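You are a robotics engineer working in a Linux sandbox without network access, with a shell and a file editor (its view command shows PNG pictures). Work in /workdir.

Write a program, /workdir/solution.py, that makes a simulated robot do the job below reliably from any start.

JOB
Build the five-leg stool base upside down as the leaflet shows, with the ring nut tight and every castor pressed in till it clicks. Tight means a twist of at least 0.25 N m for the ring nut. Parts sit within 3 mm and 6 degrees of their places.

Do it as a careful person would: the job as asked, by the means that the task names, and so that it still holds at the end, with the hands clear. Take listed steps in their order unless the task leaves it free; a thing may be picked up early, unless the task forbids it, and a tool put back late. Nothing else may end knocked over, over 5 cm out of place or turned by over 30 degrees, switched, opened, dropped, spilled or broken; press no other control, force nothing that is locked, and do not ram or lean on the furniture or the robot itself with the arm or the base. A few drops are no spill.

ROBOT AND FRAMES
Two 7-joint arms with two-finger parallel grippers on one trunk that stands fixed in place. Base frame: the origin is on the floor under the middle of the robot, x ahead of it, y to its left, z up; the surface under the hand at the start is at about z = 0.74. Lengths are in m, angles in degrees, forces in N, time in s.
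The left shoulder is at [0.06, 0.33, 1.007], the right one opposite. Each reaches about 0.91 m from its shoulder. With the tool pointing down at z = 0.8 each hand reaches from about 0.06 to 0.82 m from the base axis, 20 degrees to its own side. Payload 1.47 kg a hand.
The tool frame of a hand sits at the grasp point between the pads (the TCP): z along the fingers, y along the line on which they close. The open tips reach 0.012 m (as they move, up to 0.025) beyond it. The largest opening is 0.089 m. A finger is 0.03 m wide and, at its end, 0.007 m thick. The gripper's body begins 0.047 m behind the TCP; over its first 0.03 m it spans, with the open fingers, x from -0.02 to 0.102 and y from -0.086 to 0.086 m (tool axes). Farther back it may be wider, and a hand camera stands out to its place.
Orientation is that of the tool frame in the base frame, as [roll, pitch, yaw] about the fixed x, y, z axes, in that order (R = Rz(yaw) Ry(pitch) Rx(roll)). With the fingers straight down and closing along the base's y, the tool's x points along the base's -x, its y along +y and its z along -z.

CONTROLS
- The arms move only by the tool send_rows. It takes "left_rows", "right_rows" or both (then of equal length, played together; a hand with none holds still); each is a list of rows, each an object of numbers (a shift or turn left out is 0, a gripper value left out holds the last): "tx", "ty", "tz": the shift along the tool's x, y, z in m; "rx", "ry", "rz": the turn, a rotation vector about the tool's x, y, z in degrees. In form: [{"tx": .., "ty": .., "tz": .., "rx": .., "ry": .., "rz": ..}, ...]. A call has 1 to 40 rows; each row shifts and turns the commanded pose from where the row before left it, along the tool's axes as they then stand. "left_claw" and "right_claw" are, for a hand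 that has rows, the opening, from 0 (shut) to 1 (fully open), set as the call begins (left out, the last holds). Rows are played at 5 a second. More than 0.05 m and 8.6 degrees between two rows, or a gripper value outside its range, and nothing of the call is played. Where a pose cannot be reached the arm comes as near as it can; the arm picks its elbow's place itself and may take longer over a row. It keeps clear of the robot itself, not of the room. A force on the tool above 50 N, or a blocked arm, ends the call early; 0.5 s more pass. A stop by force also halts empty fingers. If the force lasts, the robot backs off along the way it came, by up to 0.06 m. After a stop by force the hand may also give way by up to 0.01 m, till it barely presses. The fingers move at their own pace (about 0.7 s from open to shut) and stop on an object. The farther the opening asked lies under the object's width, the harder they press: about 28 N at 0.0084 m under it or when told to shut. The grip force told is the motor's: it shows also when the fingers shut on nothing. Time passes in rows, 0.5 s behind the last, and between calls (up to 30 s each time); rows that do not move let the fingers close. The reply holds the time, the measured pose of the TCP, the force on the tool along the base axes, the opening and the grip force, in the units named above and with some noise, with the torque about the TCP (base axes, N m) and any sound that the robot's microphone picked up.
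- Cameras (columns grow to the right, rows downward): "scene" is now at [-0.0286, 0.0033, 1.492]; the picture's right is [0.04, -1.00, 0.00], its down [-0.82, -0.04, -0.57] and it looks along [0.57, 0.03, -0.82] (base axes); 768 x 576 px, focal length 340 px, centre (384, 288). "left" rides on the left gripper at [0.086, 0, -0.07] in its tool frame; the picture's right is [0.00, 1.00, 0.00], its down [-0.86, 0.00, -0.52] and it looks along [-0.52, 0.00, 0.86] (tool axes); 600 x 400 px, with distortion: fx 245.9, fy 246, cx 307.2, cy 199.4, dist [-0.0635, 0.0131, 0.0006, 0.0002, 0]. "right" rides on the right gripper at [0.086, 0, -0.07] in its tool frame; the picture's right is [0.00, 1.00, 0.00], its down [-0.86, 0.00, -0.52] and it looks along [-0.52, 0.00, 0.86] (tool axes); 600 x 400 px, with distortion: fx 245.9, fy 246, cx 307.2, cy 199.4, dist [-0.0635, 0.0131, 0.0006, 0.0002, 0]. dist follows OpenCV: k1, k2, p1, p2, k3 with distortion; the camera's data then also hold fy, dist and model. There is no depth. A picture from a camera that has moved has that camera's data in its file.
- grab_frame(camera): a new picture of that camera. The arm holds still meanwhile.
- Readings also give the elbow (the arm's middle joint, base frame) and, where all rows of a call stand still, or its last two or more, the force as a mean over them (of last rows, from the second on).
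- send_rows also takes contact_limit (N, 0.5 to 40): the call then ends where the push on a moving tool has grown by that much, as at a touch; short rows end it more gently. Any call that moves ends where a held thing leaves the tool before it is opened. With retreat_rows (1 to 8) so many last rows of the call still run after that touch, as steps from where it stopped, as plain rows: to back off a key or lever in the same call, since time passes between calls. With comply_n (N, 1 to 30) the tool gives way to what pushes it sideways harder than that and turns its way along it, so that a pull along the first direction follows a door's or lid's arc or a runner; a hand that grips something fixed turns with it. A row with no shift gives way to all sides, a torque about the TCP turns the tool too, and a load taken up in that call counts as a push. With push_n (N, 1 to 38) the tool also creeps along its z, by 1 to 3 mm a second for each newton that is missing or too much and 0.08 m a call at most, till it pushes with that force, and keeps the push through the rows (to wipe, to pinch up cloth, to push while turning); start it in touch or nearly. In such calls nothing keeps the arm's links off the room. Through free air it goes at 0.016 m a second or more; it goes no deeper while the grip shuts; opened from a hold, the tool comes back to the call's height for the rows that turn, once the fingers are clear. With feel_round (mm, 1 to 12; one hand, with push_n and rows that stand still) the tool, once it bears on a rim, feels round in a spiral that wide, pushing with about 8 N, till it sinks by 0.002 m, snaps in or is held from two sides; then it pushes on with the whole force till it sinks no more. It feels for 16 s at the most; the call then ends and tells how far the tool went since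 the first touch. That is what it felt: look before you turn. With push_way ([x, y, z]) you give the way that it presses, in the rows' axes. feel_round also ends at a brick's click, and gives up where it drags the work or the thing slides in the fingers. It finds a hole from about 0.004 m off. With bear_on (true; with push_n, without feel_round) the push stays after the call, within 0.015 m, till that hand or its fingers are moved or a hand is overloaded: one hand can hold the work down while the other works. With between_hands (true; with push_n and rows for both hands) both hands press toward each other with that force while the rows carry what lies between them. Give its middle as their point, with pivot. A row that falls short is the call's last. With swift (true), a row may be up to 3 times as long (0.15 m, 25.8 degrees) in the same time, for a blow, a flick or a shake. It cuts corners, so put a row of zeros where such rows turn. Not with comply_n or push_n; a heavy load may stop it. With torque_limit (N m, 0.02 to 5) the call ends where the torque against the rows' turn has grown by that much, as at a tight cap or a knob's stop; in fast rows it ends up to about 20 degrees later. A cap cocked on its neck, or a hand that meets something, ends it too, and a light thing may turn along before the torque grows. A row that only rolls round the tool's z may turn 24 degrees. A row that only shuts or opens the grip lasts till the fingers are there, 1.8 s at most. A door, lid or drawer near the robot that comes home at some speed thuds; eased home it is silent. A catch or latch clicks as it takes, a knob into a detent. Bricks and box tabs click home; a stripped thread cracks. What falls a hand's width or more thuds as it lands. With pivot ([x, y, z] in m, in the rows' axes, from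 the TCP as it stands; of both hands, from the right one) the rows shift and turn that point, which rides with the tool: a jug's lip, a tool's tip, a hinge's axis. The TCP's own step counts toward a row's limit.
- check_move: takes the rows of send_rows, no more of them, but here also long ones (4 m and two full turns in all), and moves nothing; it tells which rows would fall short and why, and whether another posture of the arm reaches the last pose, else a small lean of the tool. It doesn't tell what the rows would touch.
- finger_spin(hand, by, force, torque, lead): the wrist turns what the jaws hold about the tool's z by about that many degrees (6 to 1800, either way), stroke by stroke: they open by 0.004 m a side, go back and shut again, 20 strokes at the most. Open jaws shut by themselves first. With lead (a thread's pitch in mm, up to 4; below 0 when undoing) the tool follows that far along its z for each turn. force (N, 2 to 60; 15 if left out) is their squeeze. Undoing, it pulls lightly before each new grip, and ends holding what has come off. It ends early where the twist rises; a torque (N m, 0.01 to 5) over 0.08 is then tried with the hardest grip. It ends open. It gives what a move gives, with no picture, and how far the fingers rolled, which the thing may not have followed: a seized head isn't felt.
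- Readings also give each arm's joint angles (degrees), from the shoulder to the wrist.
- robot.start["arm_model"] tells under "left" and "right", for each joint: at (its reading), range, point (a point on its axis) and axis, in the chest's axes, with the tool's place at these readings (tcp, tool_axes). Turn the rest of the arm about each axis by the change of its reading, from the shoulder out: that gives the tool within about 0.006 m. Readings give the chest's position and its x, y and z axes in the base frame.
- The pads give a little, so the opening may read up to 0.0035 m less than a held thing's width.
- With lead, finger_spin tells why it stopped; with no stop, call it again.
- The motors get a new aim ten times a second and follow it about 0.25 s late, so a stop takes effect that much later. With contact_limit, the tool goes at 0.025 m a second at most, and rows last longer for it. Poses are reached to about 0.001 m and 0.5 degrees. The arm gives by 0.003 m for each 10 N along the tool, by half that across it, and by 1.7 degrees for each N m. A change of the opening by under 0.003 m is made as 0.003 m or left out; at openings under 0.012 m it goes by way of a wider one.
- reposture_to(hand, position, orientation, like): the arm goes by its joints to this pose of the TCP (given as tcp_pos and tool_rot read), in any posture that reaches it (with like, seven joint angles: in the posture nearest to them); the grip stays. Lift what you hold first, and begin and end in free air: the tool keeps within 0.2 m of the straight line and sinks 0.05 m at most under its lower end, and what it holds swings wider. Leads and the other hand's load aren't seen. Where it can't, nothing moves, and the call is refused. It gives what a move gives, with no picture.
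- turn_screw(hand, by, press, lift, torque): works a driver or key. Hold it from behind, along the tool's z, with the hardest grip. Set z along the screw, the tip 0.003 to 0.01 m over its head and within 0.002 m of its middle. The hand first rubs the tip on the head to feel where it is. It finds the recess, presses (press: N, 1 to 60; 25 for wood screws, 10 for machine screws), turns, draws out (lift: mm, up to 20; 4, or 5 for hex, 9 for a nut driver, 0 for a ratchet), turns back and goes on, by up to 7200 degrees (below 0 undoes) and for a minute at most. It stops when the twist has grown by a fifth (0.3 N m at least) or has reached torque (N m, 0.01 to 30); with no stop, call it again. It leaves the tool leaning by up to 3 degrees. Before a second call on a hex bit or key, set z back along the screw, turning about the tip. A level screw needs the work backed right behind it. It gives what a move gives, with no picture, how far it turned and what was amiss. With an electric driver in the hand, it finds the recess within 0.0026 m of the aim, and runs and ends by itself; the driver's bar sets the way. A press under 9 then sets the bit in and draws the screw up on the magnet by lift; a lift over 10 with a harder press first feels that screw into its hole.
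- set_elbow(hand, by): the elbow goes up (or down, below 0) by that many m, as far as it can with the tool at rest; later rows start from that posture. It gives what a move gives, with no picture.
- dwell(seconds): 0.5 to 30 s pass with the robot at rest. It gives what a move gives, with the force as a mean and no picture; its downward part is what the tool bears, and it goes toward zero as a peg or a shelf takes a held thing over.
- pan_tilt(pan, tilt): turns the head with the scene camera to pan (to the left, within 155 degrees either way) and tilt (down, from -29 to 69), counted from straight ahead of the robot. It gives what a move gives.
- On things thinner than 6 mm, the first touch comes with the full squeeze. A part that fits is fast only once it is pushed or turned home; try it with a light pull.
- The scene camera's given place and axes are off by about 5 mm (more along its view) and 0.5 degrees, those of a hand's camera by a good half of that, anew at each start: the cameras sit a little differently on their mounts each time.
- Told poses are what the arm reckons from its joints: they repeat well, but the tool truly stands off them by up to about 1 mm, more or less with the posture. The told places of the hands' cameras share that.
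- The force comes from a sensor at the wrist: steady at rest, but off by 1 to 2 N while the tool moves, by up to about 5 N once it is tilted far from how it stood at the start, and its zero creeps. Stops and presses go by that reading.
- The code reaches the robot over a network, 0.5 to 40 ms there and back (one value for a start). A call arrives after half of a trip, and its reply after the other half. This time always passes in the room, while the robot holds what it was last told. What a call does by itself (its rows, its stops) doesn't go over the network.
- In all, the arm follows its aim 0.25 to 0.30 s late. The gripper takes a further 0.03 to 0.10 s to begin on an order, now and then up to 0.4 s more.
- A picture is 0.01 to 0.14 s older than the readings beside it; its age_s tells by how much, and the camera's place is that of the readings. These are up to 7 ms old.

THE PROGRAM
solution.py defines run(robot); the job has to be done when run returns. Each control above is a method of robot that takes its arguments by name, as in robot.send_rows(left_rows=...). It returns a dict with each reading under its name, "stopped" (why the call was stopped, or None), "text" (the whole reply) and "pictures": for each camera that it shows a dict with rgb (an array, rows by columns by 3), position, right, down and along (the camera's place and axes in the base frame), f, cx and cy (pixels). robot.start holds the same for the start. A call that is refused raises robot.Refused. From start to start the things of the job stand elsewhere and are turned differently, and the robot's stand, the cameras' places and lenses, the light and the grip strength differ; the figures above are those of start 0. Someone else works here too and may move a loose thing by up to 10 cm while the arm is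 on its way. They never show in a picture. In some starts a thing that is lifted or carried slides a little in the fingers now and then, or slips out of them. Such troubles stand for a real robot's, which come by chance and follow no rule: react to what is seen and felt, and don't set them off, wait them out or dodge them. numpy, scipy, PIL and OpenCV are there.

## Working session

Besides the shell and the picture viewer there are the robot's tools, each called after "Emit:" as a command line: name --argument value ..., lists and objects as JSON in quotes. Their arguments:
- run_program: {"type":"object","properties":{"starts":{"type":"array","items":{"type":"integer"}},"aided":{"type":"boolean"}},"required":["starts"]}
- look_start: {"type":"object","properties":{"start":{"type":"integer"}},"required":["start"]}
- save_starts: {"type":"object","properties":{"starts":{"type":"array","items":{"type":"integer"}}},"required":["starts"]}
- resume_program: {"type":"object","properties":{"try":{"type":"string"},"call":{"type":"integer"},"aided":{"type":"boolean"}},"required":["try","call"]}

Start 0 reads:
t: 0.0
left_tcp_pos: [0.4546, 0.3701, 1.0026]
left_tool_rot: [180.0, 0.0, -180.0]
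left_contact_force: [0.0, 0.0, 0.0]
left_wrist_torque: [0.0, 0.0, 0.0]
left_gripper_width: 0.0889
left_finger_force: 0.1
left_joint angles: [-59.9, -23.6, 47.0, 126.3, 18.0, 71.2, 158.6]
left_elbow: [0.051, 0.2379, 1.2899]
right_tcp_pos: [0.4476, -0.1172, 1.0388]
right_tool_rot: [180.0, 0.0, 180.0]
right_contact_force: [0.0, 0.0, 0.0]
right_wrist_torque: [0.0, 0.0, 0.0]
right_gripper_width: 0.0889
right_finger_force: 0.0
right_joint angles: [37.1, -7.2, -7.8, 112.9, -1.0, 74.3, -150.4]
right_elbow: [0.0759, -0.3268, 1.3039]
chest position: [0.0001, 0.0, 1.0072]
chest axes: [[1.0, 0.0, 0.0], [0.0, 1.0, 0.0], [0.0, 0.0, 1.0]]
head pan, tilt: [2.5, 55.6]
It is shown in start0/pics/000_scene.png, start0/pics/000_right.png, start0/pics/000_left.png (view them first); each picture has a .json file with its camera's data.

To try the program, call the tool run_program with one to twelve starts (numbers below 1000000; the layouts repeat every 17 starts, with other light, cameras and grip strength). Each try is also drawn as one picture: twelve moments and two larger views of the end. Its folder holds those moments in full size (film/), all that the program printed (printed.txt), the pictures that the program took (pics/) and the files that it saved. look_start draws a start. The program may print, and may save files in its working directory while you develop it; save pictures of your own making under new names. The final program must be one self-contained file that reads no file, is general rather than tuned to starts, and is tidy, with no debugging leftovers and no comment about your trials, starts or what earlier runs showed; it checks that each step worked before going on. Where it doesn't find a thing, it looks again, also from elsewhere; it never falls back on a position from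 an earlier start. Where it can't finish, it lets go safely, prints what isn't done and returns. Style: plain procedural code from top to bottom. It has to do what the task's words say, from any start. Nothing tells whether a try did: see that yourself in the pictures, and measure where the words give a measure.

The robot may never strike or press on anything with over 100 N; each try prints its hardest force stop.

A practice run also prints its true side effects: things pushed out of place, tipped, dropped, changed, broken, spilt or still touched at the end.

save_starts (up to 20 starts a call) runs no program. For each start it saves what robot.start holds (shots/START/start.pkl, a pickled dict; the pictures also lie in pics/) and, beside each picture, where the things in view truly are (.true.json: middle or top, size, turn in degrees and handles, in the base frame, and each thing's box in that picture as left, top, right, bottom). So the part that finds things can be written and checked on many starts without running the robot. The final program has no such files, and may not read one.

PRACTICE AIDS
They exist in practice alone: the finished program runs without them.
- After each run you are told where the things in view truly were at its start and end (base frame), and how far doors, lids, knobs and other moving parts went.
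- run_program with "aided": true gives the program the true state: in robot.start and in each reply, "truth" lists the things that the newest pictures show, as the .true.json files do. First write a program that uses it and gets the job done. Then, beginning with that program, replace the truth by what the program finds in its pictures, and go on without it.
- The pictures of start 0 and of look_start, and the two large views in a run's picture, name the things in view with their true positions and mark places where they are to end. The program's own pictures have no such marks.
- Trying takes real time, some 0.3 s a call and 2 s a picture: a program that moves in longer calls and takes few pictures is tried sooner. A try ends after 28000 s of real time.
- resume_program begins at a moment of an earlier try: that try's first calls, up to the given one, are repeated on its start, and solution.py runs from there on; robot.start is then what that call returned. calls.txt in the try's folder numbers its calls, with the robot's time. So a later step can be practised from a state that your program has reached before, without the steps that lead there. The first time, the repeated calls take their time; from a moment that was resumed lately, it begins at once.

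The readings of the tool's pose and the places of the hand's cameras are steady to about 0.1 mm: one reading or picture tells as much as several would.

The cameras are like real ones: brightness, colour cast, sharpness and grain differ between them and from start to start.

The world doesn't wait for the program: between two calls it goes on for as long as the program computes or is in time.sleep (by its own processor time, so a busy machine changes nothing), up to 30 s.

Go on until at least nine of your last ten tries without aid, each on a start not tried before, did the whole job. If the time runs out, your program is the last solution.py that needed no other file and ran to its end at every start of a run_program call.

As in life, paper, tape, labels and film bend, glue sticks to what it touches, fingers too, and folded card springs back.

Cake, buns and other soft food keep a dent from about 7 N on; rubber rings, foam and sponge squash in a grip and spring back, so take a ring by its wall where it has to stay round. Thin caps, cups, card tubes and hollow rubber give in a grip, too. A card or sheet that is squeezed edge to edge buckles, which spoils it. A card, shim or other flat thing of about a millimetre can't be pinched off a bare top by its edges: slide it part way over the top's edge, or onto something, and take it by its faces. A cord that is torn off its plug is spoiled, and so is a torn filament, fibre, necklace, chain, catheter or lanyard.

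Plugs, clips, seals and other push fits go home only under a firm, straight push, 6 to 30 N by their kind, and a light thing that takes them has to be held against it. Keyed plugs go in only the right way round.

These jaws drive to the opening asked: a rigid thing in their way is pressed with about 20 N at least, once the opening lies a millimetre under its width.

```bash
cd /workdir; ls -laR . | head -50; cat start0/pics/*.json; nproc; free -g; python3 -c "import numpy, scipy, cv2, PIL; print(numpy.__version__, scipy.__version__, cv2.__version__, PIL.__version__)"; python3 --version
```

```text
.:
total 16
drwxr-xr-x  4 agent agent 4096 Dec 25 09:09 .
drwxr-xr-x 22 root  root  4096 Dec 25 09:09 ..
drwxr-xr-x  2 agent agent 4096 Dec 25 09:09 pics
drwxr-xr-x  3 agent agent 4096 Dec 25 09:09 start0

./pics:
total 8
drwxr-xr-x 2 agent agent 4096 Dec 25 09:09 .
drwxr-xr-x 4 agent agent 4096 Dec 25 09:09 ..

./start0:
total 12
drwxr-xr-x 3 agent agent 4096 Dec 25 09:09 .
drwxr-xr-x 4 agent agent 4096 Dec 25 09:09 ..
drwxr-xr-x 2 agent agent 4096 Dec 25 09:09 pics

./start0/pics:
total 1352
drwxr-xr-x 2 agent agent   4096 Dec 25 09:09 .
drwxr-xr-x 3 agent agent   4096 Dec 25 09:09 ..
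-rw-r--r-- 1 agent agent    273 Jan  1  1970 000_left.json
-rw-r--r-- 1 agent agent 365330 Jan  1  1970 000_left.png
-rw-r--r-- 1 agent agent    275 Jan  1  1970 000_right.json
-rw-r--r-- 1 agent agent 333798 Jan  1  1970 000_right.png
-rw-r--r-- 1 agent agent    196 Jan  1  1970 000_scene.json
-rw-r--r-- 1 agent agent 655832 Jan  1  1970 000_scene.png
{"position": [0.3684, 0.3708, 1.0731], "right": [-0.0002, 1.0, 0.0001], "down": [0.8555, 0.0001, 0.5179], "along": [0.5179, 0.0001, -0.8555], "f": 245.9, "cx": 307.2, "cy": 199.4, "fy": 246.0, "dist": [-0.0635, 0.0131, 0.0006, 0.0002, 0], "model": "radial", "age_s": 0.041}{"position": [0.3611, -0.1177, 1.1095], "right": [0.0002, 1.0, -0.0005], "down": [0.8559, 0.0002, 0.5172], "along": [0.5172, -0.0006, -0.8559], "f": 245.9, "cx": 307.2, "cy": 199.4, "fy": 246.0, "dist": [-0.0635, 0.0131, 0.0006, 0.0002, 0], "model": "radial", "age_s": 0.029}{"position": [-0.0286, 0.0033, 1.492], "right": [0.0442, -0.999, 0.0], "down": [-0.8238, -0.0364, -0.5657], "along": [0.5651, 0.025, -0.8246], "f": 339.5, "cx": 384.0, "cy": 288.0, "age_s": 0.028}2
               total        used        free      shared  buff/cache   available
Mem:               3           0           3           0           0           3
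Swap:              0           0           0
2.3.5 1.16.1 4.12.0 12.3.0
Python 3.13.15
```

View /workdir/start0/pics/000_scene.png

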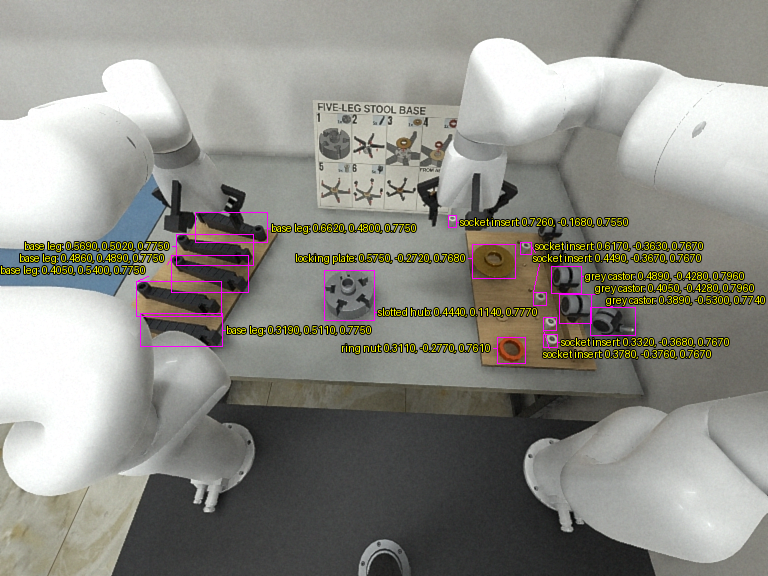

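View /workdir/start0/pics/000_right.png

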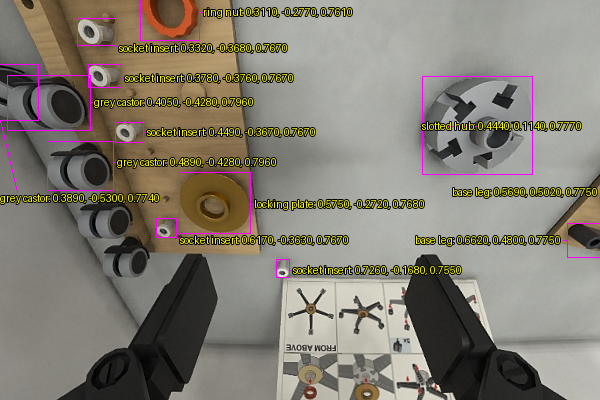

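View /workdir/start0/pics/000_left.png

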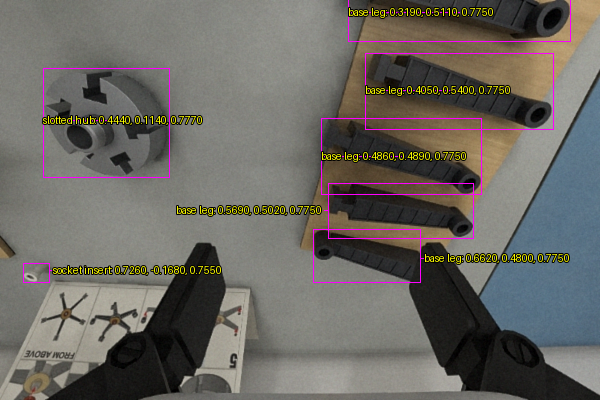

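Emit:
save_starts --starts '[0,1,2,3,4,5,6,7,8,9,10,11,12,13,14,15,16]'

```text
shots/0: start.pkl, pics/000_scene.true.json, pics/000_right.true.json, pics/000_left.true.json
shots/1: start.pkl, pics/000_scene.true.json, pics/000_right.true.json, pics/000_left.true.json
shots/2: start.pkl, pics/000_scene.true.json, pics/000_right.true.json, pics/000_left.true.json
shots/3: start.pkl, pics/000_scene.true.json, pics/000_right.true.json, pics/000_left.true.json
shots/4: start.pkl, pics/000_scene.true.json, pics/000_right.true.json, pics/000_left.true.json
shots/5: start.pkl, pics/000_scene.true.json, pics/000_right.true.json, pics/000_left.true.json
shots/6: start.pkl, pics/000_scene.true.json, pics/000_right.true.json, pics/000_left.true.json
shots/7: start.pkl, pics/000_scene.true.json, pics/000_right.true.json, pics/000_left.true.json
shots/8: start.pkl, pics/000_scene.true.json, pics/000_right.true.json, pics/000_left.true.json
shots/9: start.pkl, pics/000_scene.true.json, pics/000_right.true.json, pics/000_left.true.json
shots/10: start.pkl, pics/000_scene.true.json, pics/000_right.true.json, pics/000_left.true.json
shots/11: start.pkl, pics/000_scene.true.json, pics/000_right.true.json, pics/000_left.true.json
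shots/12: start.pkl, pics/000_scene.true.json, pics/000_right.true.json, pics/000_left.true.json
shots/13: start.pkl, pics/000_scene.true.json, pics/000_right.true.json, pics/000_left.true.json
shots/14: start.pkl, pics/000_scene.true.json, pics/000_right.true.json, pics/000_left.true.json
shots/15: start.pkl, pics/000_scene.true.json, pics/000_right.true.json, pics/000_left.true.json
shots/16: start.pkl, pics/000_scene.true.json, pics/000_right.true.json, pics/000_left.true.json
```

```bash
cd /workdir; ls -la shots/0 shots/0/pics; cat shots/0/pics/000_scene.true.json; echo; python3 -c "
import pickle
d=pickle.load(open('shots/0/start.pkl','rb'))
for k,v in d.items():
    if k=='pictures':
        for c,p in v.items(): print(c,{a:(b if a!='rgb' else b.shape) for a,b in p.items()})
    else: print(k,repr(v))
"
```

```text
shots/0:
total 2720
drwxr-xr-x  3 agent agent    4096 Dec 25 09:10 .
drwxr-xr-x 19 agent agent    4096 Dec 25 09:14 ..
drwxr-xr-x  2 agent agent    4096 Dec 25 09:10 pics
-rw-r--r--  1 agent agent 2772066 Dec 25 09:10 start.pkl

shots/0/pics:
total 1376
drwxr-xr-x 2 agent agent   4096 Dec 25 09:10 .
drwxr-xr-x 3 agent agent   4096 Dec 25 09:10 ..
-rw-r--r-- 1 agent agent    273 Jan  1  1970 000_left.json
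-rw-r--r-- 1 agent agent 379024 Jan  1  1970 000_left.png
-rw-r--r-- 1 agent agent   2518 Jan  1  1970 000_left.true.json
-rw-r--r-- 1 agent agent    275 Jan  1  1970 000_right.json
-rw-r--r-- 1 agent agent 316186 Jan  1  1970 000_right.png
-rw-r--r-- 1 agent agent   2682 Jan  1  1970 000_right.true.json
-rw-r--r-- 1 agent agent    196 Jan  1  1970 000_scene.json
-rw-r--r-- 1 agent agent 672229 Jan  1  1970 000_scene.png
-rw-r--r-- 1 agent agent   2785 Jan  1  1970 000_scene.true.json
{"time_s": 0.0, "things": [{"name": "slotted hub", "centre": [0.444, 0.114, 0.777], "size": [0.124, 0.124, 0.075], "yaw": 144.0, "tilt": 0, "foot_top_z": [0.74, 0.815], "box": [324, 270, 374, 320]}, {"name": "locking plate", "centre": [0.575, -0.272, 0.768], "size": [0.114, 0.114, 0.016], "yaw": -90.0, "tilt": 0, "foot_top_z": [0.76, 0.776], "box": [472, 244, 515, 278]}, {"name": "base leg", "centre": [0.319, 0.511, 0.775], "size": [0.215, 0.036, 0.046], "yaw": 80.0, "tilt": 0, "foot_top_z": [0.752, 0.797], "box": [140, 313, 222, 346]}, {"name": "socket insert", "centre": [0.332, -0.368, 0.767], "size": [0.023, 0.023, 0.031], "yaw": -10.0, "tilt": 0, "foot_top_z": [0.752, 0.783], "box": [543, 334, 557, 347]}, {"name": "base leg", "centre": [0.405, 0.54, 0.775], "size": [0.215, 0.036, 0.046], "yaw": 77.0, "tilt": 0, "foot_top_z": [0.752, 0.797], "box": [136, 281, 221, 316]}, {"name": "socket insert", "centre": [0.378, -0.376, 0.767], "size": [0.023, 0.023, 0.031], "yaw": -123.0, "tilt": 0, "foot_top_z": [0.752, 0.783], "box": [543, 317, 556, 330]}, {"name": "base leg", "centre": [0.486, 0.489, 0.775], "size": [0.215, 0.036, 0.046], "yaw": 71.0, "tilt": 0, "foot_top_z": [0.752, 0.797], "box": [171, 255, 248, 292]}, {"name": "socket insert", "centre": [0.449, -0.367, 0.767], "size": [0.023, 0.023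, 0.031], "yaw": -149.0, "tilt": 0, "foot_top_z": [0.752, 0.783], "box": [533, 292, 546, 305]}, {"name": "base leg", "centre": [0.569, 0.502, 0.775], "size": [0.215, 0.036, 0.046], "yaw": 77.0, "tilt": 0, "foot_top_z": [0.752, 0.797], "box": [176, 234, 253, 265]}, {"name": "socket insert", "centre": [0.726, -0.168, 0.755], "size": [0.023, 0.023, 0.031], "yaw": 6.0, "tilt": 0, "foot_top_z": [0.74, 0.771], "box": [448, 215, 456, 227]}, {"name": "base leg", "centre": [0.662, 0.48, 0.775], "size": [0.215, 0.036, 0.046], "yaw": -107.0, "tilt": 0, "foot_top_z": [0.752, 0.797], "box": [195, 212, 267, 242]}, {"name": "socket insert", "centre": [0.617, -0.363, 0.767], "size": [0.023, 0.023, 0.031], "yaw": 46.0, "tilt": 0, "foot_top_z": [0.752, 0.783], "box": [520, 242, 531, 254]}, {"name": "ring nut", "centre": [0.311, -0.277, 0.761], "size": [0.055, 0.055, 0.018], "yaw": 162.0, "tilt": 0, "foot_top_z": [0.752, 0.77], "box": [497, 337, 525, 363]}, {"name": "grey castor", "centre": [0.389, -0.53, 0.774], "size": [0.055, 0.048, 0.083], "yaw": 49.0, "tilt": 129, "foot_top_z": [0.726, 0.821], "box": [590, 307, 635, 335]}, {"name": "grey castor", "centre": [0.405, -0.428, 0.796], "size": [0.055, 0.048, 0.083], "yaw": 0.0, "tilt": 3, "foot_top_z": [0.753, 0.839], "box": [559, 294, 591, 323]}, {"name": "grey castor", "centre": [0.489, -0.428, 0.796], "size": [0.055, 0.048, 0.083], "yaw": 0.0, "tilt": 3, "foot_top_z": [0.753, 0.839], "box": [551, 266, 581, 293]}]}
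stopped None
text 't: 0.0\nleft_tcp_pos: [0.4546, 0.3701, 1.0026]\nleft_tool_rot: [180.0, 0.0, -180.0]\nleft_contact_force: [0.0, 0.0, 0.0]\nleft_wrist_torque: [0.0, 0.0, 0.0]\nleft_gripper_width: 0.0889\nleft_finger_force: 0.1\nleft_joint angles: [-59.9, -23.6, 47.0, 126.3, 18.0, 71.2, 158.6]\nleft_elbow: [0.051, 0.2379, 1.2899]\nright_tcp_pos: [0.4476, -0.1172, 1.0388]\nright_tool_rot: [180.0, 0.0, 180.0]\nright_contact_force: [0.0, 0.0, 0.0]\nright_wrist_torque: [0.0, 0.0, 0.0]\nright_gripper_width: 0.0889\nright_finger_force: 0.0\nright_joint angles: [37.1, -7.2, -7.8, 112.9, -1.0, 74.3, -150.4]\nright_elbow: [0.0759, -0.3268, 1.3039]\nchest position: [0.0001, 0.0, 1.0072]\nchest axes: [[1.0, 0.0, 0.0], [0.0, 1.0, 0.0], [0.0, 0.0, 1.0]]\nhead pan, tilt: [2.5, 55.6]'
t 0.0
left_tcp_pos [0.4546, 0.3701, 1.0026]
left_tool_rot [180.0, 0.0, -180.0]
left_contact_force [0.0, 0.0, 0.0]
left_wrist_torque [0.0, 0.0, 0.0]
left_gripper_width 0.0889
left_finger_force 0.1
left_joint angles [-59.9, -23.6, 47.0, 126.3, 18.0, 71.2, 158.6]
left_elbow [0.051, 0.2379, 1.2899]
right_tcp_pos [0.4476, -0.1172, 1.0388]
right_tool_rot [180.0, 0.0, 180.0]
right_contact_force [0.0, 0.0, 0.0]
right_wrist_torque [0.0, 0.0, 0.0]
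right_gripper_width 0.0889
right_finger_force 0.0
right_joint angles [37.1, -7.2, -7.8, 112.9, -1.0, 74.3, -150.4]
right_elbow [0.0759, -0.3268, 1.3039]
chest position [0.0001, 0.0, 1.0072]
chest axes [[1.0, 0.0, 0.0], [0.0, 1.0, 0.0], [0.0, 0.0, 1.0]]
head pan, tilt [2.5, 55.6]
scene {'position': array([-0.0286,  0.0033,  1.492 ]), 'right': array([ 0.0442, -0.999 ,  0.    ]), 'down': array([-0.8238, -0.0364, -0.5657]), 'along': array([ 0.5651,  0.025 , -0.8246]), 'f': 339.5, 'cx': 384.0, 'cy': 288.0, 'age_s': 0.028, 'rgb': (576, 768, 3)}
right {'position': array([ 0.3611, -0.1177,  1.1095]), 'right': array([ 2.e-04,  1.e+00, -5.e-04]), 'down': array([8.559e-01, 2.000e-04, 5.172e-01]), 'along': array([ 5.172e-01, -6.000e-04, -8.559e-01]), 'f': 245.9, 'cx': 307.2, 'cy': 199.4, 'fy': 246.0, 'dist': array([-0.0635,  0.0131,  0.0006,  0.0002,  0.    ]), 'model': 'radial', 'age_s': 0.029, 'rgb': (400, 600, 3)}
left {'position': array([0.3684, 0.3708, 1.0731]), 'right': array([-2.e-04,  1.e+00,  1.e-04]), 'down': array([8.555e-01, 1.000e-04, 5.179e-01]), 'along': array([ 5.179e-01,  1.000e-04, -8.555e-01]), 'f': 245.9, 'cx': 307.2, 'cy': 199.4, 'fy': 246.0, 'dist': array([-0.0635,  0.0131,  0.0006,  0.0002,  0.    ]), 'model': 'radial', 'age_s': 0.041, 'rgb': (400, 600, 3)}
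arm_model {'left': {'at': [-59.92, -23.58, 46.97, 126.28, 17.99, 71.19, 158.58], 'range': [[-175.0, 175.0], [-116.0, 118.0], [-175.0, 175.0], [-3.0, 181.0], [-175.0, 175.0], [-95.0, 178.0], [-175.0, 175.0]], 'point': [[0.06, 0.33, 0.0], [0.06, 0.33, 0.0], [0.0012, 0.2286, 0.2685], [0.0509, 0.2377, 0.2829], [0.3836, 0.3425, 0.2423], [0.3836, 0.3425, 0.2423], [0.4544, 0.3703, 0.1453]], 'axis': [[0.0, 0.0, -1.0], [-0.8653, 0.5012, 0.0], [0.2005, 0.3462, -0.9165], [-0.2547, 0.9217, 0.2925], [-0.8813, -0.3457, 0.3221], [-0.3652, 0.9309, 0.0], [-0.0003, -0.0001, 1.0]], 'slides': [False, False, False, False, False, False, False], 'tcp': [0.4544, 0.3703, -0.0045], 'tool_axes': [[-1.0, 0.0, -0.0003], [0.0, 1.0, 0.0001], [0.0003, 0.0001, -1.0]]}, 'right': {'at': [37.11, -7.18, -7.84, 112.86, -1.03, 74.28, -150.38], 'range': [[-175.0, 175.0], [-116.0, 118.0], [-175.0, 175.0], [-3.0, 181.0], [-175.0, 175.0], [-95.0, 178.0], [-175.0, 175.0]], 'point': [[0.06, -0.33, 0.0], [0.06, -0.33, 0.0], [0.0308, -0.3521, 0.2907], [0.0763, -0.3267, 0.2972], [0.3819, -0.1546, 0.2788], [0.3819, -0.1546, 0.2788], [0.4479, -0.1171, 0.1818]], 'axis': [[0.0, 0.0, 1.0], [-0.6034, 0.7974, 0.0], [-0.0996, -0.0754, 0.9922], [-0.4898, 0.8717, 0.0171], [0.8368, 0.4755, -0.2714], [-0.4941, 0.8694, -0.0002], [-0.0004, -0.0004, -1.0]], 'slides': [False, False, False, False, False, False, False], 'tcp': [0.4478, -0.1172, 0.032], 'tool_axes': [[-1.0, 0.0002, 0.0004], [0.0002, 1.0, -0.0004], [-0.0004, -0.0004, -1.0]]}}
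```

```bash
cd /workdir; mkdir -p v; python3 -c "
import json,glob
for s in range(17):
    seen={}
    for c in ['scene','right','left']:
        for t in json.load(open(f'shots/{s}/pics/000_{c}.true.json'))['things']:
            seen[(t['name'],tuple(t['centre']))]=t
    print('start',s)
    for k in sorted(seen):
        t=seen[k]; print('  ',t['name'],t['centre'],t['size'],t['yaw'],t['tilt'],t['foot_top_z'],{a:b for a,b in t.items() if a not in ('name','centre','size','yaw','tilt','foot_top_z','box')} or '')
" > v/truth.txt; head -120 v/truth.txt
python3 -c "
from PIL import Image
for k in range(3):
    M=Image.new('RGB',(768*2,576*3))
    for i in range(6):
        s=k*6+i
        if s>16: break
        M.paste(Image.open(f'shots/{s}/pics/000_scene.png'),((i%2)*768,(i//2)*576))
    M.save(f'v/m{k}.png')
im=Image.open('shots/0/pics/000_scene.png').crop((300,90,480,220)).resize((1080,780),Image.LANCZOS); im.save('v/leaf.png')
"
```

```text
start 0
   base leg [0.319, 0.511, 0.775] [0.215, 0.036, 0.046] 80.0 0 [0.752, 0.797] 
   base leg [0.405, 0.54, 0.775] [0.215, 0.036, 0.046] 77.0 0 [0.752, 0.797] 
   base leg [0.486, 0.489, 0.775] [0.215, 0.036, 0.046] 71.0 0 [0.752, 0.797] 
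   base leg [0.569, 0.502, 0.775] [0.215, 0.036, 0.046] 77.0 0 [0.752, 0.797] 
   base leg [0.662, 0.48, 0.775] [0.215, 0.036, 0.046] -107.0 0 [0.752, 0.797] 
   grey castor [0.389, -0.53, 0.774] [0.055, 0.048, 0.083] 49.0 129 [0.726, 0.821] 
   grey castor [0.405, -0.428, 0.796] [0.055, 0.048, 0.083] 0.0 3 [0.753, 0.839] 
   grey castor [0.489, -0.428, 0.796] [0.055, 0.048, 0.083] 0.0 3 [0.753, 0.839] 
   locking plate [0.575, -0.272, 0.768] [0.114, 0.114, 0.016] -90.0 0 [0.76, 0.776] 
   ring nut [0.311, -0.277, 0.761] [0.055, 0.055, 0.018] 162.0 0 [0.752, 0.77] 
   slotted hub [0.444, 0.114, 0.777] [0.124, 0.124, 0.075] 144.0 0 [0.74, 0.815] 
   socket insert [0.332, -0.368, 0.767] [0.023, 0.023, 0.031] -10.0 0 [0.752, 0.783] 
   socket insert [0.378, -0.376, 0.767] [0.023, 0.023, 0.031] -123.0 0 [0.752, 0.783] 
   socket insert [0.449, -0.367, 0.767] [0.023, 0.023, 0.031] -149.0 0 [0.752, 0.783] 
   socket insert [0.617, -0.363, 0.767] [0.023, 0.023, 0.031] 46.0 0 [0.752, 0.783] 
   socket insert [0.726, -0.168, 0.755] [0.023, 0.023, 0.031] 6.0 0 [0.74, 0.771] 
start 1
   base leg [0.305, 0.474, 0.775] [0.215, 0.036, 0.046] 64.0 0 [0.752, 0.797] 
   base leg [0.403, 0.516, 0.775] [0.215, 0.036, 0.046] 85.0 0 [0.752, 0.797] 
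   base leg [0.453, 0.433, 0.775] [0.215, 0.036, 0.046] 89.0 0 [0.752, 0.797] 
   base leg [0.569, 0.471, 0.775] [0.215, 0.036, 0.046] -81.0 0 [0.752, 0.797] 
   base leg [0.654, 0.496, 0.775] [0.215, 0.036, 0.046] 85.0 0 [0.752, 0.797] 
   grey castor [0.311, -0.428, 0.796] [0.055, 0.048, 0.083] 0.0 3 [0.753, 0.839] 
   grey castor [0.395, -0.428, 0.796] [0.055, 0.048, 0.083] 0.0 3 [0.753, 0.839] 
   grey castor [0.479, -0.428, 0.796] [0.055, 0.048, 0.083] 0.0 3 [0.753, 0.839] 
   locking plate [0.565, -0.272, 0.768] [0.114, 0.114, 0.016] -90.0 0 [0.76, 0.776] 
   ring nut [0.35, -0.162, 0.749] [0.055, 0.055, 0.018] 53.0 0 [0.74, 0.758] 
   slotted hub [0.469, 0.121, 0.777] [0.124, 0.124, 0.075] 106.0 0 [0.74, 0.815] 
   socket insert [0.307, -0.358, 0.767] [0.023, 0.023, 0.031] -90.0 0 [0.752, 0.783] 
   socket insert [0.365, -0.361, 0.767] [0.023, 0.023, 0.031] 93.0 0 [0.752, 0.783] 
   socket insert [0.454, -0.363, 0.767] [0.023, 0.023, 0.031] 111.0 0 [0.752, 0.783] 
   socket insert [0.547, -0.371, 0.767] [0.023, 0.023, 0.031] -68.0 0 [0.752, 0.783] 
   socket insert [0.695, -0.19, 0.755] [0.023, 0.023, 0.031] -134.0 0 [0.74, 0.771] 
start 2
   base leg [0.275, 0.572, 0.775] [0.215, 0.036, 0.046] 67.0 0 [0.752, 0.797] 
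   base leg [0.372, 0.548, 0.775] [0.215, 0.036, 0.046] 90.0 0 [0.752, 0.797] 
   base leg [0.453, 0.588, 0.775] [0.215, 0.036, 0.046] 87.0 0 [0.752, 0.797] 
   base leg [0.54, 0.549, 0.775] [0.215, 0.036, 0.046] 90.0 0 [0.752, 0.797] 
   base leg [0.66, 0.408, 0.773] [0.215, 0.036, 0.046] 66.0 7 [0.737, 0.809] 
   grey castor [0.328, -0.343, 0.787] [0.055, 0.048, 0.083] -83.0 122 [0.742, 0.833] 
   grey castor [0.413, -0.371, 0.791] [0.055, 0.048, 0.083] -87.0 10 [0.745, 0.837] 
   grey castor [0.489, -0.378, 0.796] [0.055, 0.048, 0.083] 0.0 3 [0.753, 0.839] 
   locking plate [0.575, -0.222, 0.768] [0.114, 0.114, 0.016] -90.0 0 [0.76, 0.776] 
   ring nut [0.288, -0.161, 0.758] [0.055, 0.055, 0.018] -163.0 21 [0.738, 0.778] 
   slotted hub [0.457, 0.141, 0.777] [0.124, 0.124, 0.075] -135.0 0 [0.74, 0.815] 
   socket insert [0.244, -0.319, 0.75] [0.023, 0.023, 0.031] 80.0 81 [0.732, 0.768] 
   socket insert [0.318, -0.288, 0.762] [0.023, 0.023, 0.031] -55.0 81 [0.748, 0.777] 
   socket insert [0.401, -0.308, 0.767] [0.023, 0.023, 0.031] -90.0 0 [0.752, 0.783] 
   socket insert [0.579, -0.324, 0.767] [0.023, 0.023, 0.031] -76.0 0 [0.752, 0.783] 
   socket insert [0.662, -0.116, 0.75] [0.023, 0.023, 0.031] -175.0 81 [0.732, 0.768] 
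start 3
   base leg [0.394, 0.509, 0.775] [0.215, 0.036, 0.046] 84.0 0 [0.752, 0.797] 
   base leg [0.51, 0.5, 0.775] [0.215, 0.036, 0.046] 94.0 0 [0.752, 0.797] 
   base leg [0.594, 0.506, 0.775] [0.215, 0.036, 0.046] 94.0 0 [0.752, 0.797] 
   base leg [0.678, 0.512, 0.775] [0.215, 0.036, 0.046] 94.0 0 [0.752, 0.797] 
   base leg [0.8, 0.435, 0.775] [0.215, 0.036, 0.046] 54.0 0 [0.752, 0.797] 
   grey castor [0.464, -0.52, 0.774] [0.055, 0.048, 0.083] 148.0 129 [0.726, 0.821] 
   grey castor [0.505, -0.428, 0.796] [0.055, 0.048, 0.083] 0.0 3 [0.753, 0.839] 
   grey castor [0.589, -0.428, 0.796] [0.055, 0.048, 0.083] 0.0 3 [0.753, 0.839] 
   locking plate [0.675, -0.272, 0.768] [0.114, 0.114, 0.016] -90.0 0 [0.76, 0.776] 
   ring nut [0.545, -0.202, 0.759] [0.055, 0.055, 0.018] -41.0 22 [0.736, 0.781] 
   slotted hub [0.643, 0.039, 0.777] [0.124, 0.124, 0.075] -60.0 0 [0.74, 0.815] 
   socket insert [0.417, -0.358, 0.767] [0.023, 0.023, 0.031] -90.0 0 [0.752, 0.783] 
   socket insert [0.501, -0.358, 0.767] [0.023, 0.023, 0.031] -90.0 0 [0.752, 0.783] 
   socket insert [0.585, -0.358, 0.767] [0.023, 0.023, 0.031] -90.0 0 [0.752, 0.783] 
   socket insert [0.732, -0.366, 0.767] [0.023, 0.023, 0.031] 85.0 0 [0.752, 0.783] 
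   socket insert [0.777, -0.161, 0.755] [0.023, 0.023, 0.031] -152.0 0 [0.74, 0.771] 
start 4
   base leg [0.32, 0.5, 0.775] [0.215, 0.036, 0.046] 90.0 0 [0.752, 0.797] 
   base leg [0.404, 0.5, 0.775] [0.215, 0.036, 0.046] 90.0 0 [0.752, 0.797] 
   base leg [0.488, 0.5, 0.775] [0.215, 0.036, 0.046] 90.0 0 [0.752, 0.797] 
   base leg [0.57, 0.524, 0.775] [0.215, 0.036, 0.046] 90.0 0 [0.752, 0.797] 
   base leg [0.715, 0.36, 0.763] [0.215, 0.036, 0.046] 83.0 0 [0.74, 0.785] 
   grey castor [0.315, -0.435, 0.796] [0.055, 0.048, 0.083] 3.0 3 [0.753, 0.839] 
   grey castor [0.399, -0.431, 0.796] [0.055, 0.048, 0.083] 3.0 3 [0.753, 0.839] 
   grey castor [0.478, -0.441, 0.791] [0.055, 0.048, 0.083] 78.0 10 [0.745, 0.837] 
   locking plate [0.562, -0.268, 0.768] [0.114, 0.114, 0.016] -87.0 0 [0.76, 0.776] 
   ring nut [0.382, -0.15, 0.749] [0.055, 0.055, 0.018] -73.0 0 [0.74, 0.758] 
   slotted hub [0.571, 0.072, 0.777] [0.124, 0.124, 0.075] 35.0 0 [0.74, 0.815] 
   socket insert [0.308, -0.365, 0.767] [0.023, 0.023, 0.031] -88.0 0 [0.752, 0.783] 
   socket insert [0.446, -0.375, 0.767] [0.023, 0.023, 0.031] 118.0 0 [0.752, 0.783] 
   socket insert [0.513, -0.385, 0.767] [0.023, 0.023, 0.031] 133.0 0 [0.752, 0.783] 
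   socket insert [0.56, -0.354, 0.767] [0.023, 0.023, 0.031] -88.0 0 [0.752, 0.783] 
   socket insert [0.687, -0.149, 0.75] [0.023, 0.023, 0.031] -7.0 81 [0.736, 0.763] 
start 5
   base leg [0.454, 0.518, 0.775] [0.215, 0.036, 0.046] -60.0 0 [0.752, 0.797] 
   base leg [0.538, 0.318, 0.763] [0.215, 0.036, 0.046] 2.0 0 [0.74, 0.785] 
   base leg [0.563, 0.541, 0.775] [0.215, 0.036, 0.046] 85.0 0 [0.752, 0.797] 
   base leg [0.719, 0.493, 0.775] [0.215, 0.036, 0.046] 87.0 0 [0.752, 0.797] 
   base leg [0.875, 0.496, 0.772] [0.215, 0.036, 0.046] -32.0 6 [0.739, 0.805] 
   grey castor [0.435, -0.47, 0.778] [0.055, 0.048, 0.083] -9.0 112 [0.738, 0.817] 
   grey castor [0.553, -0.46, 0.776] [0.055, 0.048, 0.083] 56.0 90 [0.752, 0.8] 
   grey castor [0.639, -0.428, 0.796] [0.055, 0.048, 0.083] 0.0 3 [0.753, 0.839] 
   locking plate [0.725, -0.272, 0.768] [0.114, 0.114, 0.016] -90.0 0 [0.76, 0.776] 
   ring nut [0.46, -0.212, 0.761] [0.055, 0.055, 0.018] -89.0 0 [0.752, 0.77] 
   slotted hub [0.684, 0.073, 0.777] [0.124, 0.124, 0.075] -60.0 0 [0.74, 0.815] 
   socket insert [0.438, -0.351, 0.767] [0.023, 0.023, 0.031] 147.0 0 [0.752, 0.783] 
   socket insert [0.503, -0.367, 0.767] [0.023, 0.023, 0.031] 172.0 0 [0.752, 0.783] 
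   socket insert [0.635, -0.358, 0.767] [0.023, 0.023, 0.031] -90.0 0 [0.752, 0.783] 
   socket insert [0.673, -0.368, 0.767] [0.023, 0.023, 0.031] 74.0 0 [0.752, 0.783] 
   socket insert [0.832, -0.187, 0.755] [0.023, 0.023, 0.031] -16.0 0 [0.74, 0.771] 
start 6
   base leg [0.482, 0.354, 0.763] [0.215, 0.036, 0.046] 148.0 0 [0.74, 0.785] 
   base leg [0.501, 0.555, 0.775] [0.215, 0.036, 0.046] 90.0 0 [0.752, 0.797] 
   base leg [0.585, 0.555, 0.775] [0.215, 0.036, 0.046] 90.0 0 [0.752, 0.797] 
   base leg [0.669, 0.555, 0.775] [0.215, 0.036, 0.046] 90.0 0 [0.752, 0.797] 
   base leg [0.819, 0.435, 0.763] [0.215, 0.036, 0.046] 63.0 0 [0.74, 0.785] 
   grey castor [0.421, -0.378, 0.796] [0.055, 0.048, 0.083] 0.0 3 [0.753, 0.839] 
   grey castor [0.505, -0.378, 0.796] [0.055, 0.048, 0.083] 0.0 3 [0.753, 0.839] 
   grey castor [0.589, -0.378, 0.796] [0.055, 0.048, 0.083] 0.0 3 [0.753, 0.839] 
   locking plate [0.675, -0.222, 0.768] [0.114, 0.114, 0.016] -90.0 0 [0.76, 0.776] 
   ring nut [0.458, -0.208, 0.761] [0.055, 0.055, 0.018] 1.0 0 [0.752, 0.77] 
   slotted hub [0.641, 0.149, 0.777] [0.124, 0.124, 0.075] 55.0 0 [0.74, 0.815] 
   socket insert [0.417, -0.308, 0.767] [0.023, 0.023, 0.031] -90.0 0 [0.752, 0.783] 
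   socket insert [0.501, -0.308, 0.767] [0.023, 0.023, 0.031] -90.0 0 [0.752, 0.783] 
   socket insert [0.55, -0.328, 0.767] [0.023, 0.023, 0.031] -90.0 0 [0.752, 0.783] 
   socket insert [0.631, -0.325, 0.767] [0.023, 0.023, 0.031] 20.0 0 [0.752, 0.783] 
   socket insert [0.767, -0.274, 0.767] [0.023, 0.023, 0.031] 135.0 0 [0.752, 0.783] 
start 7
```

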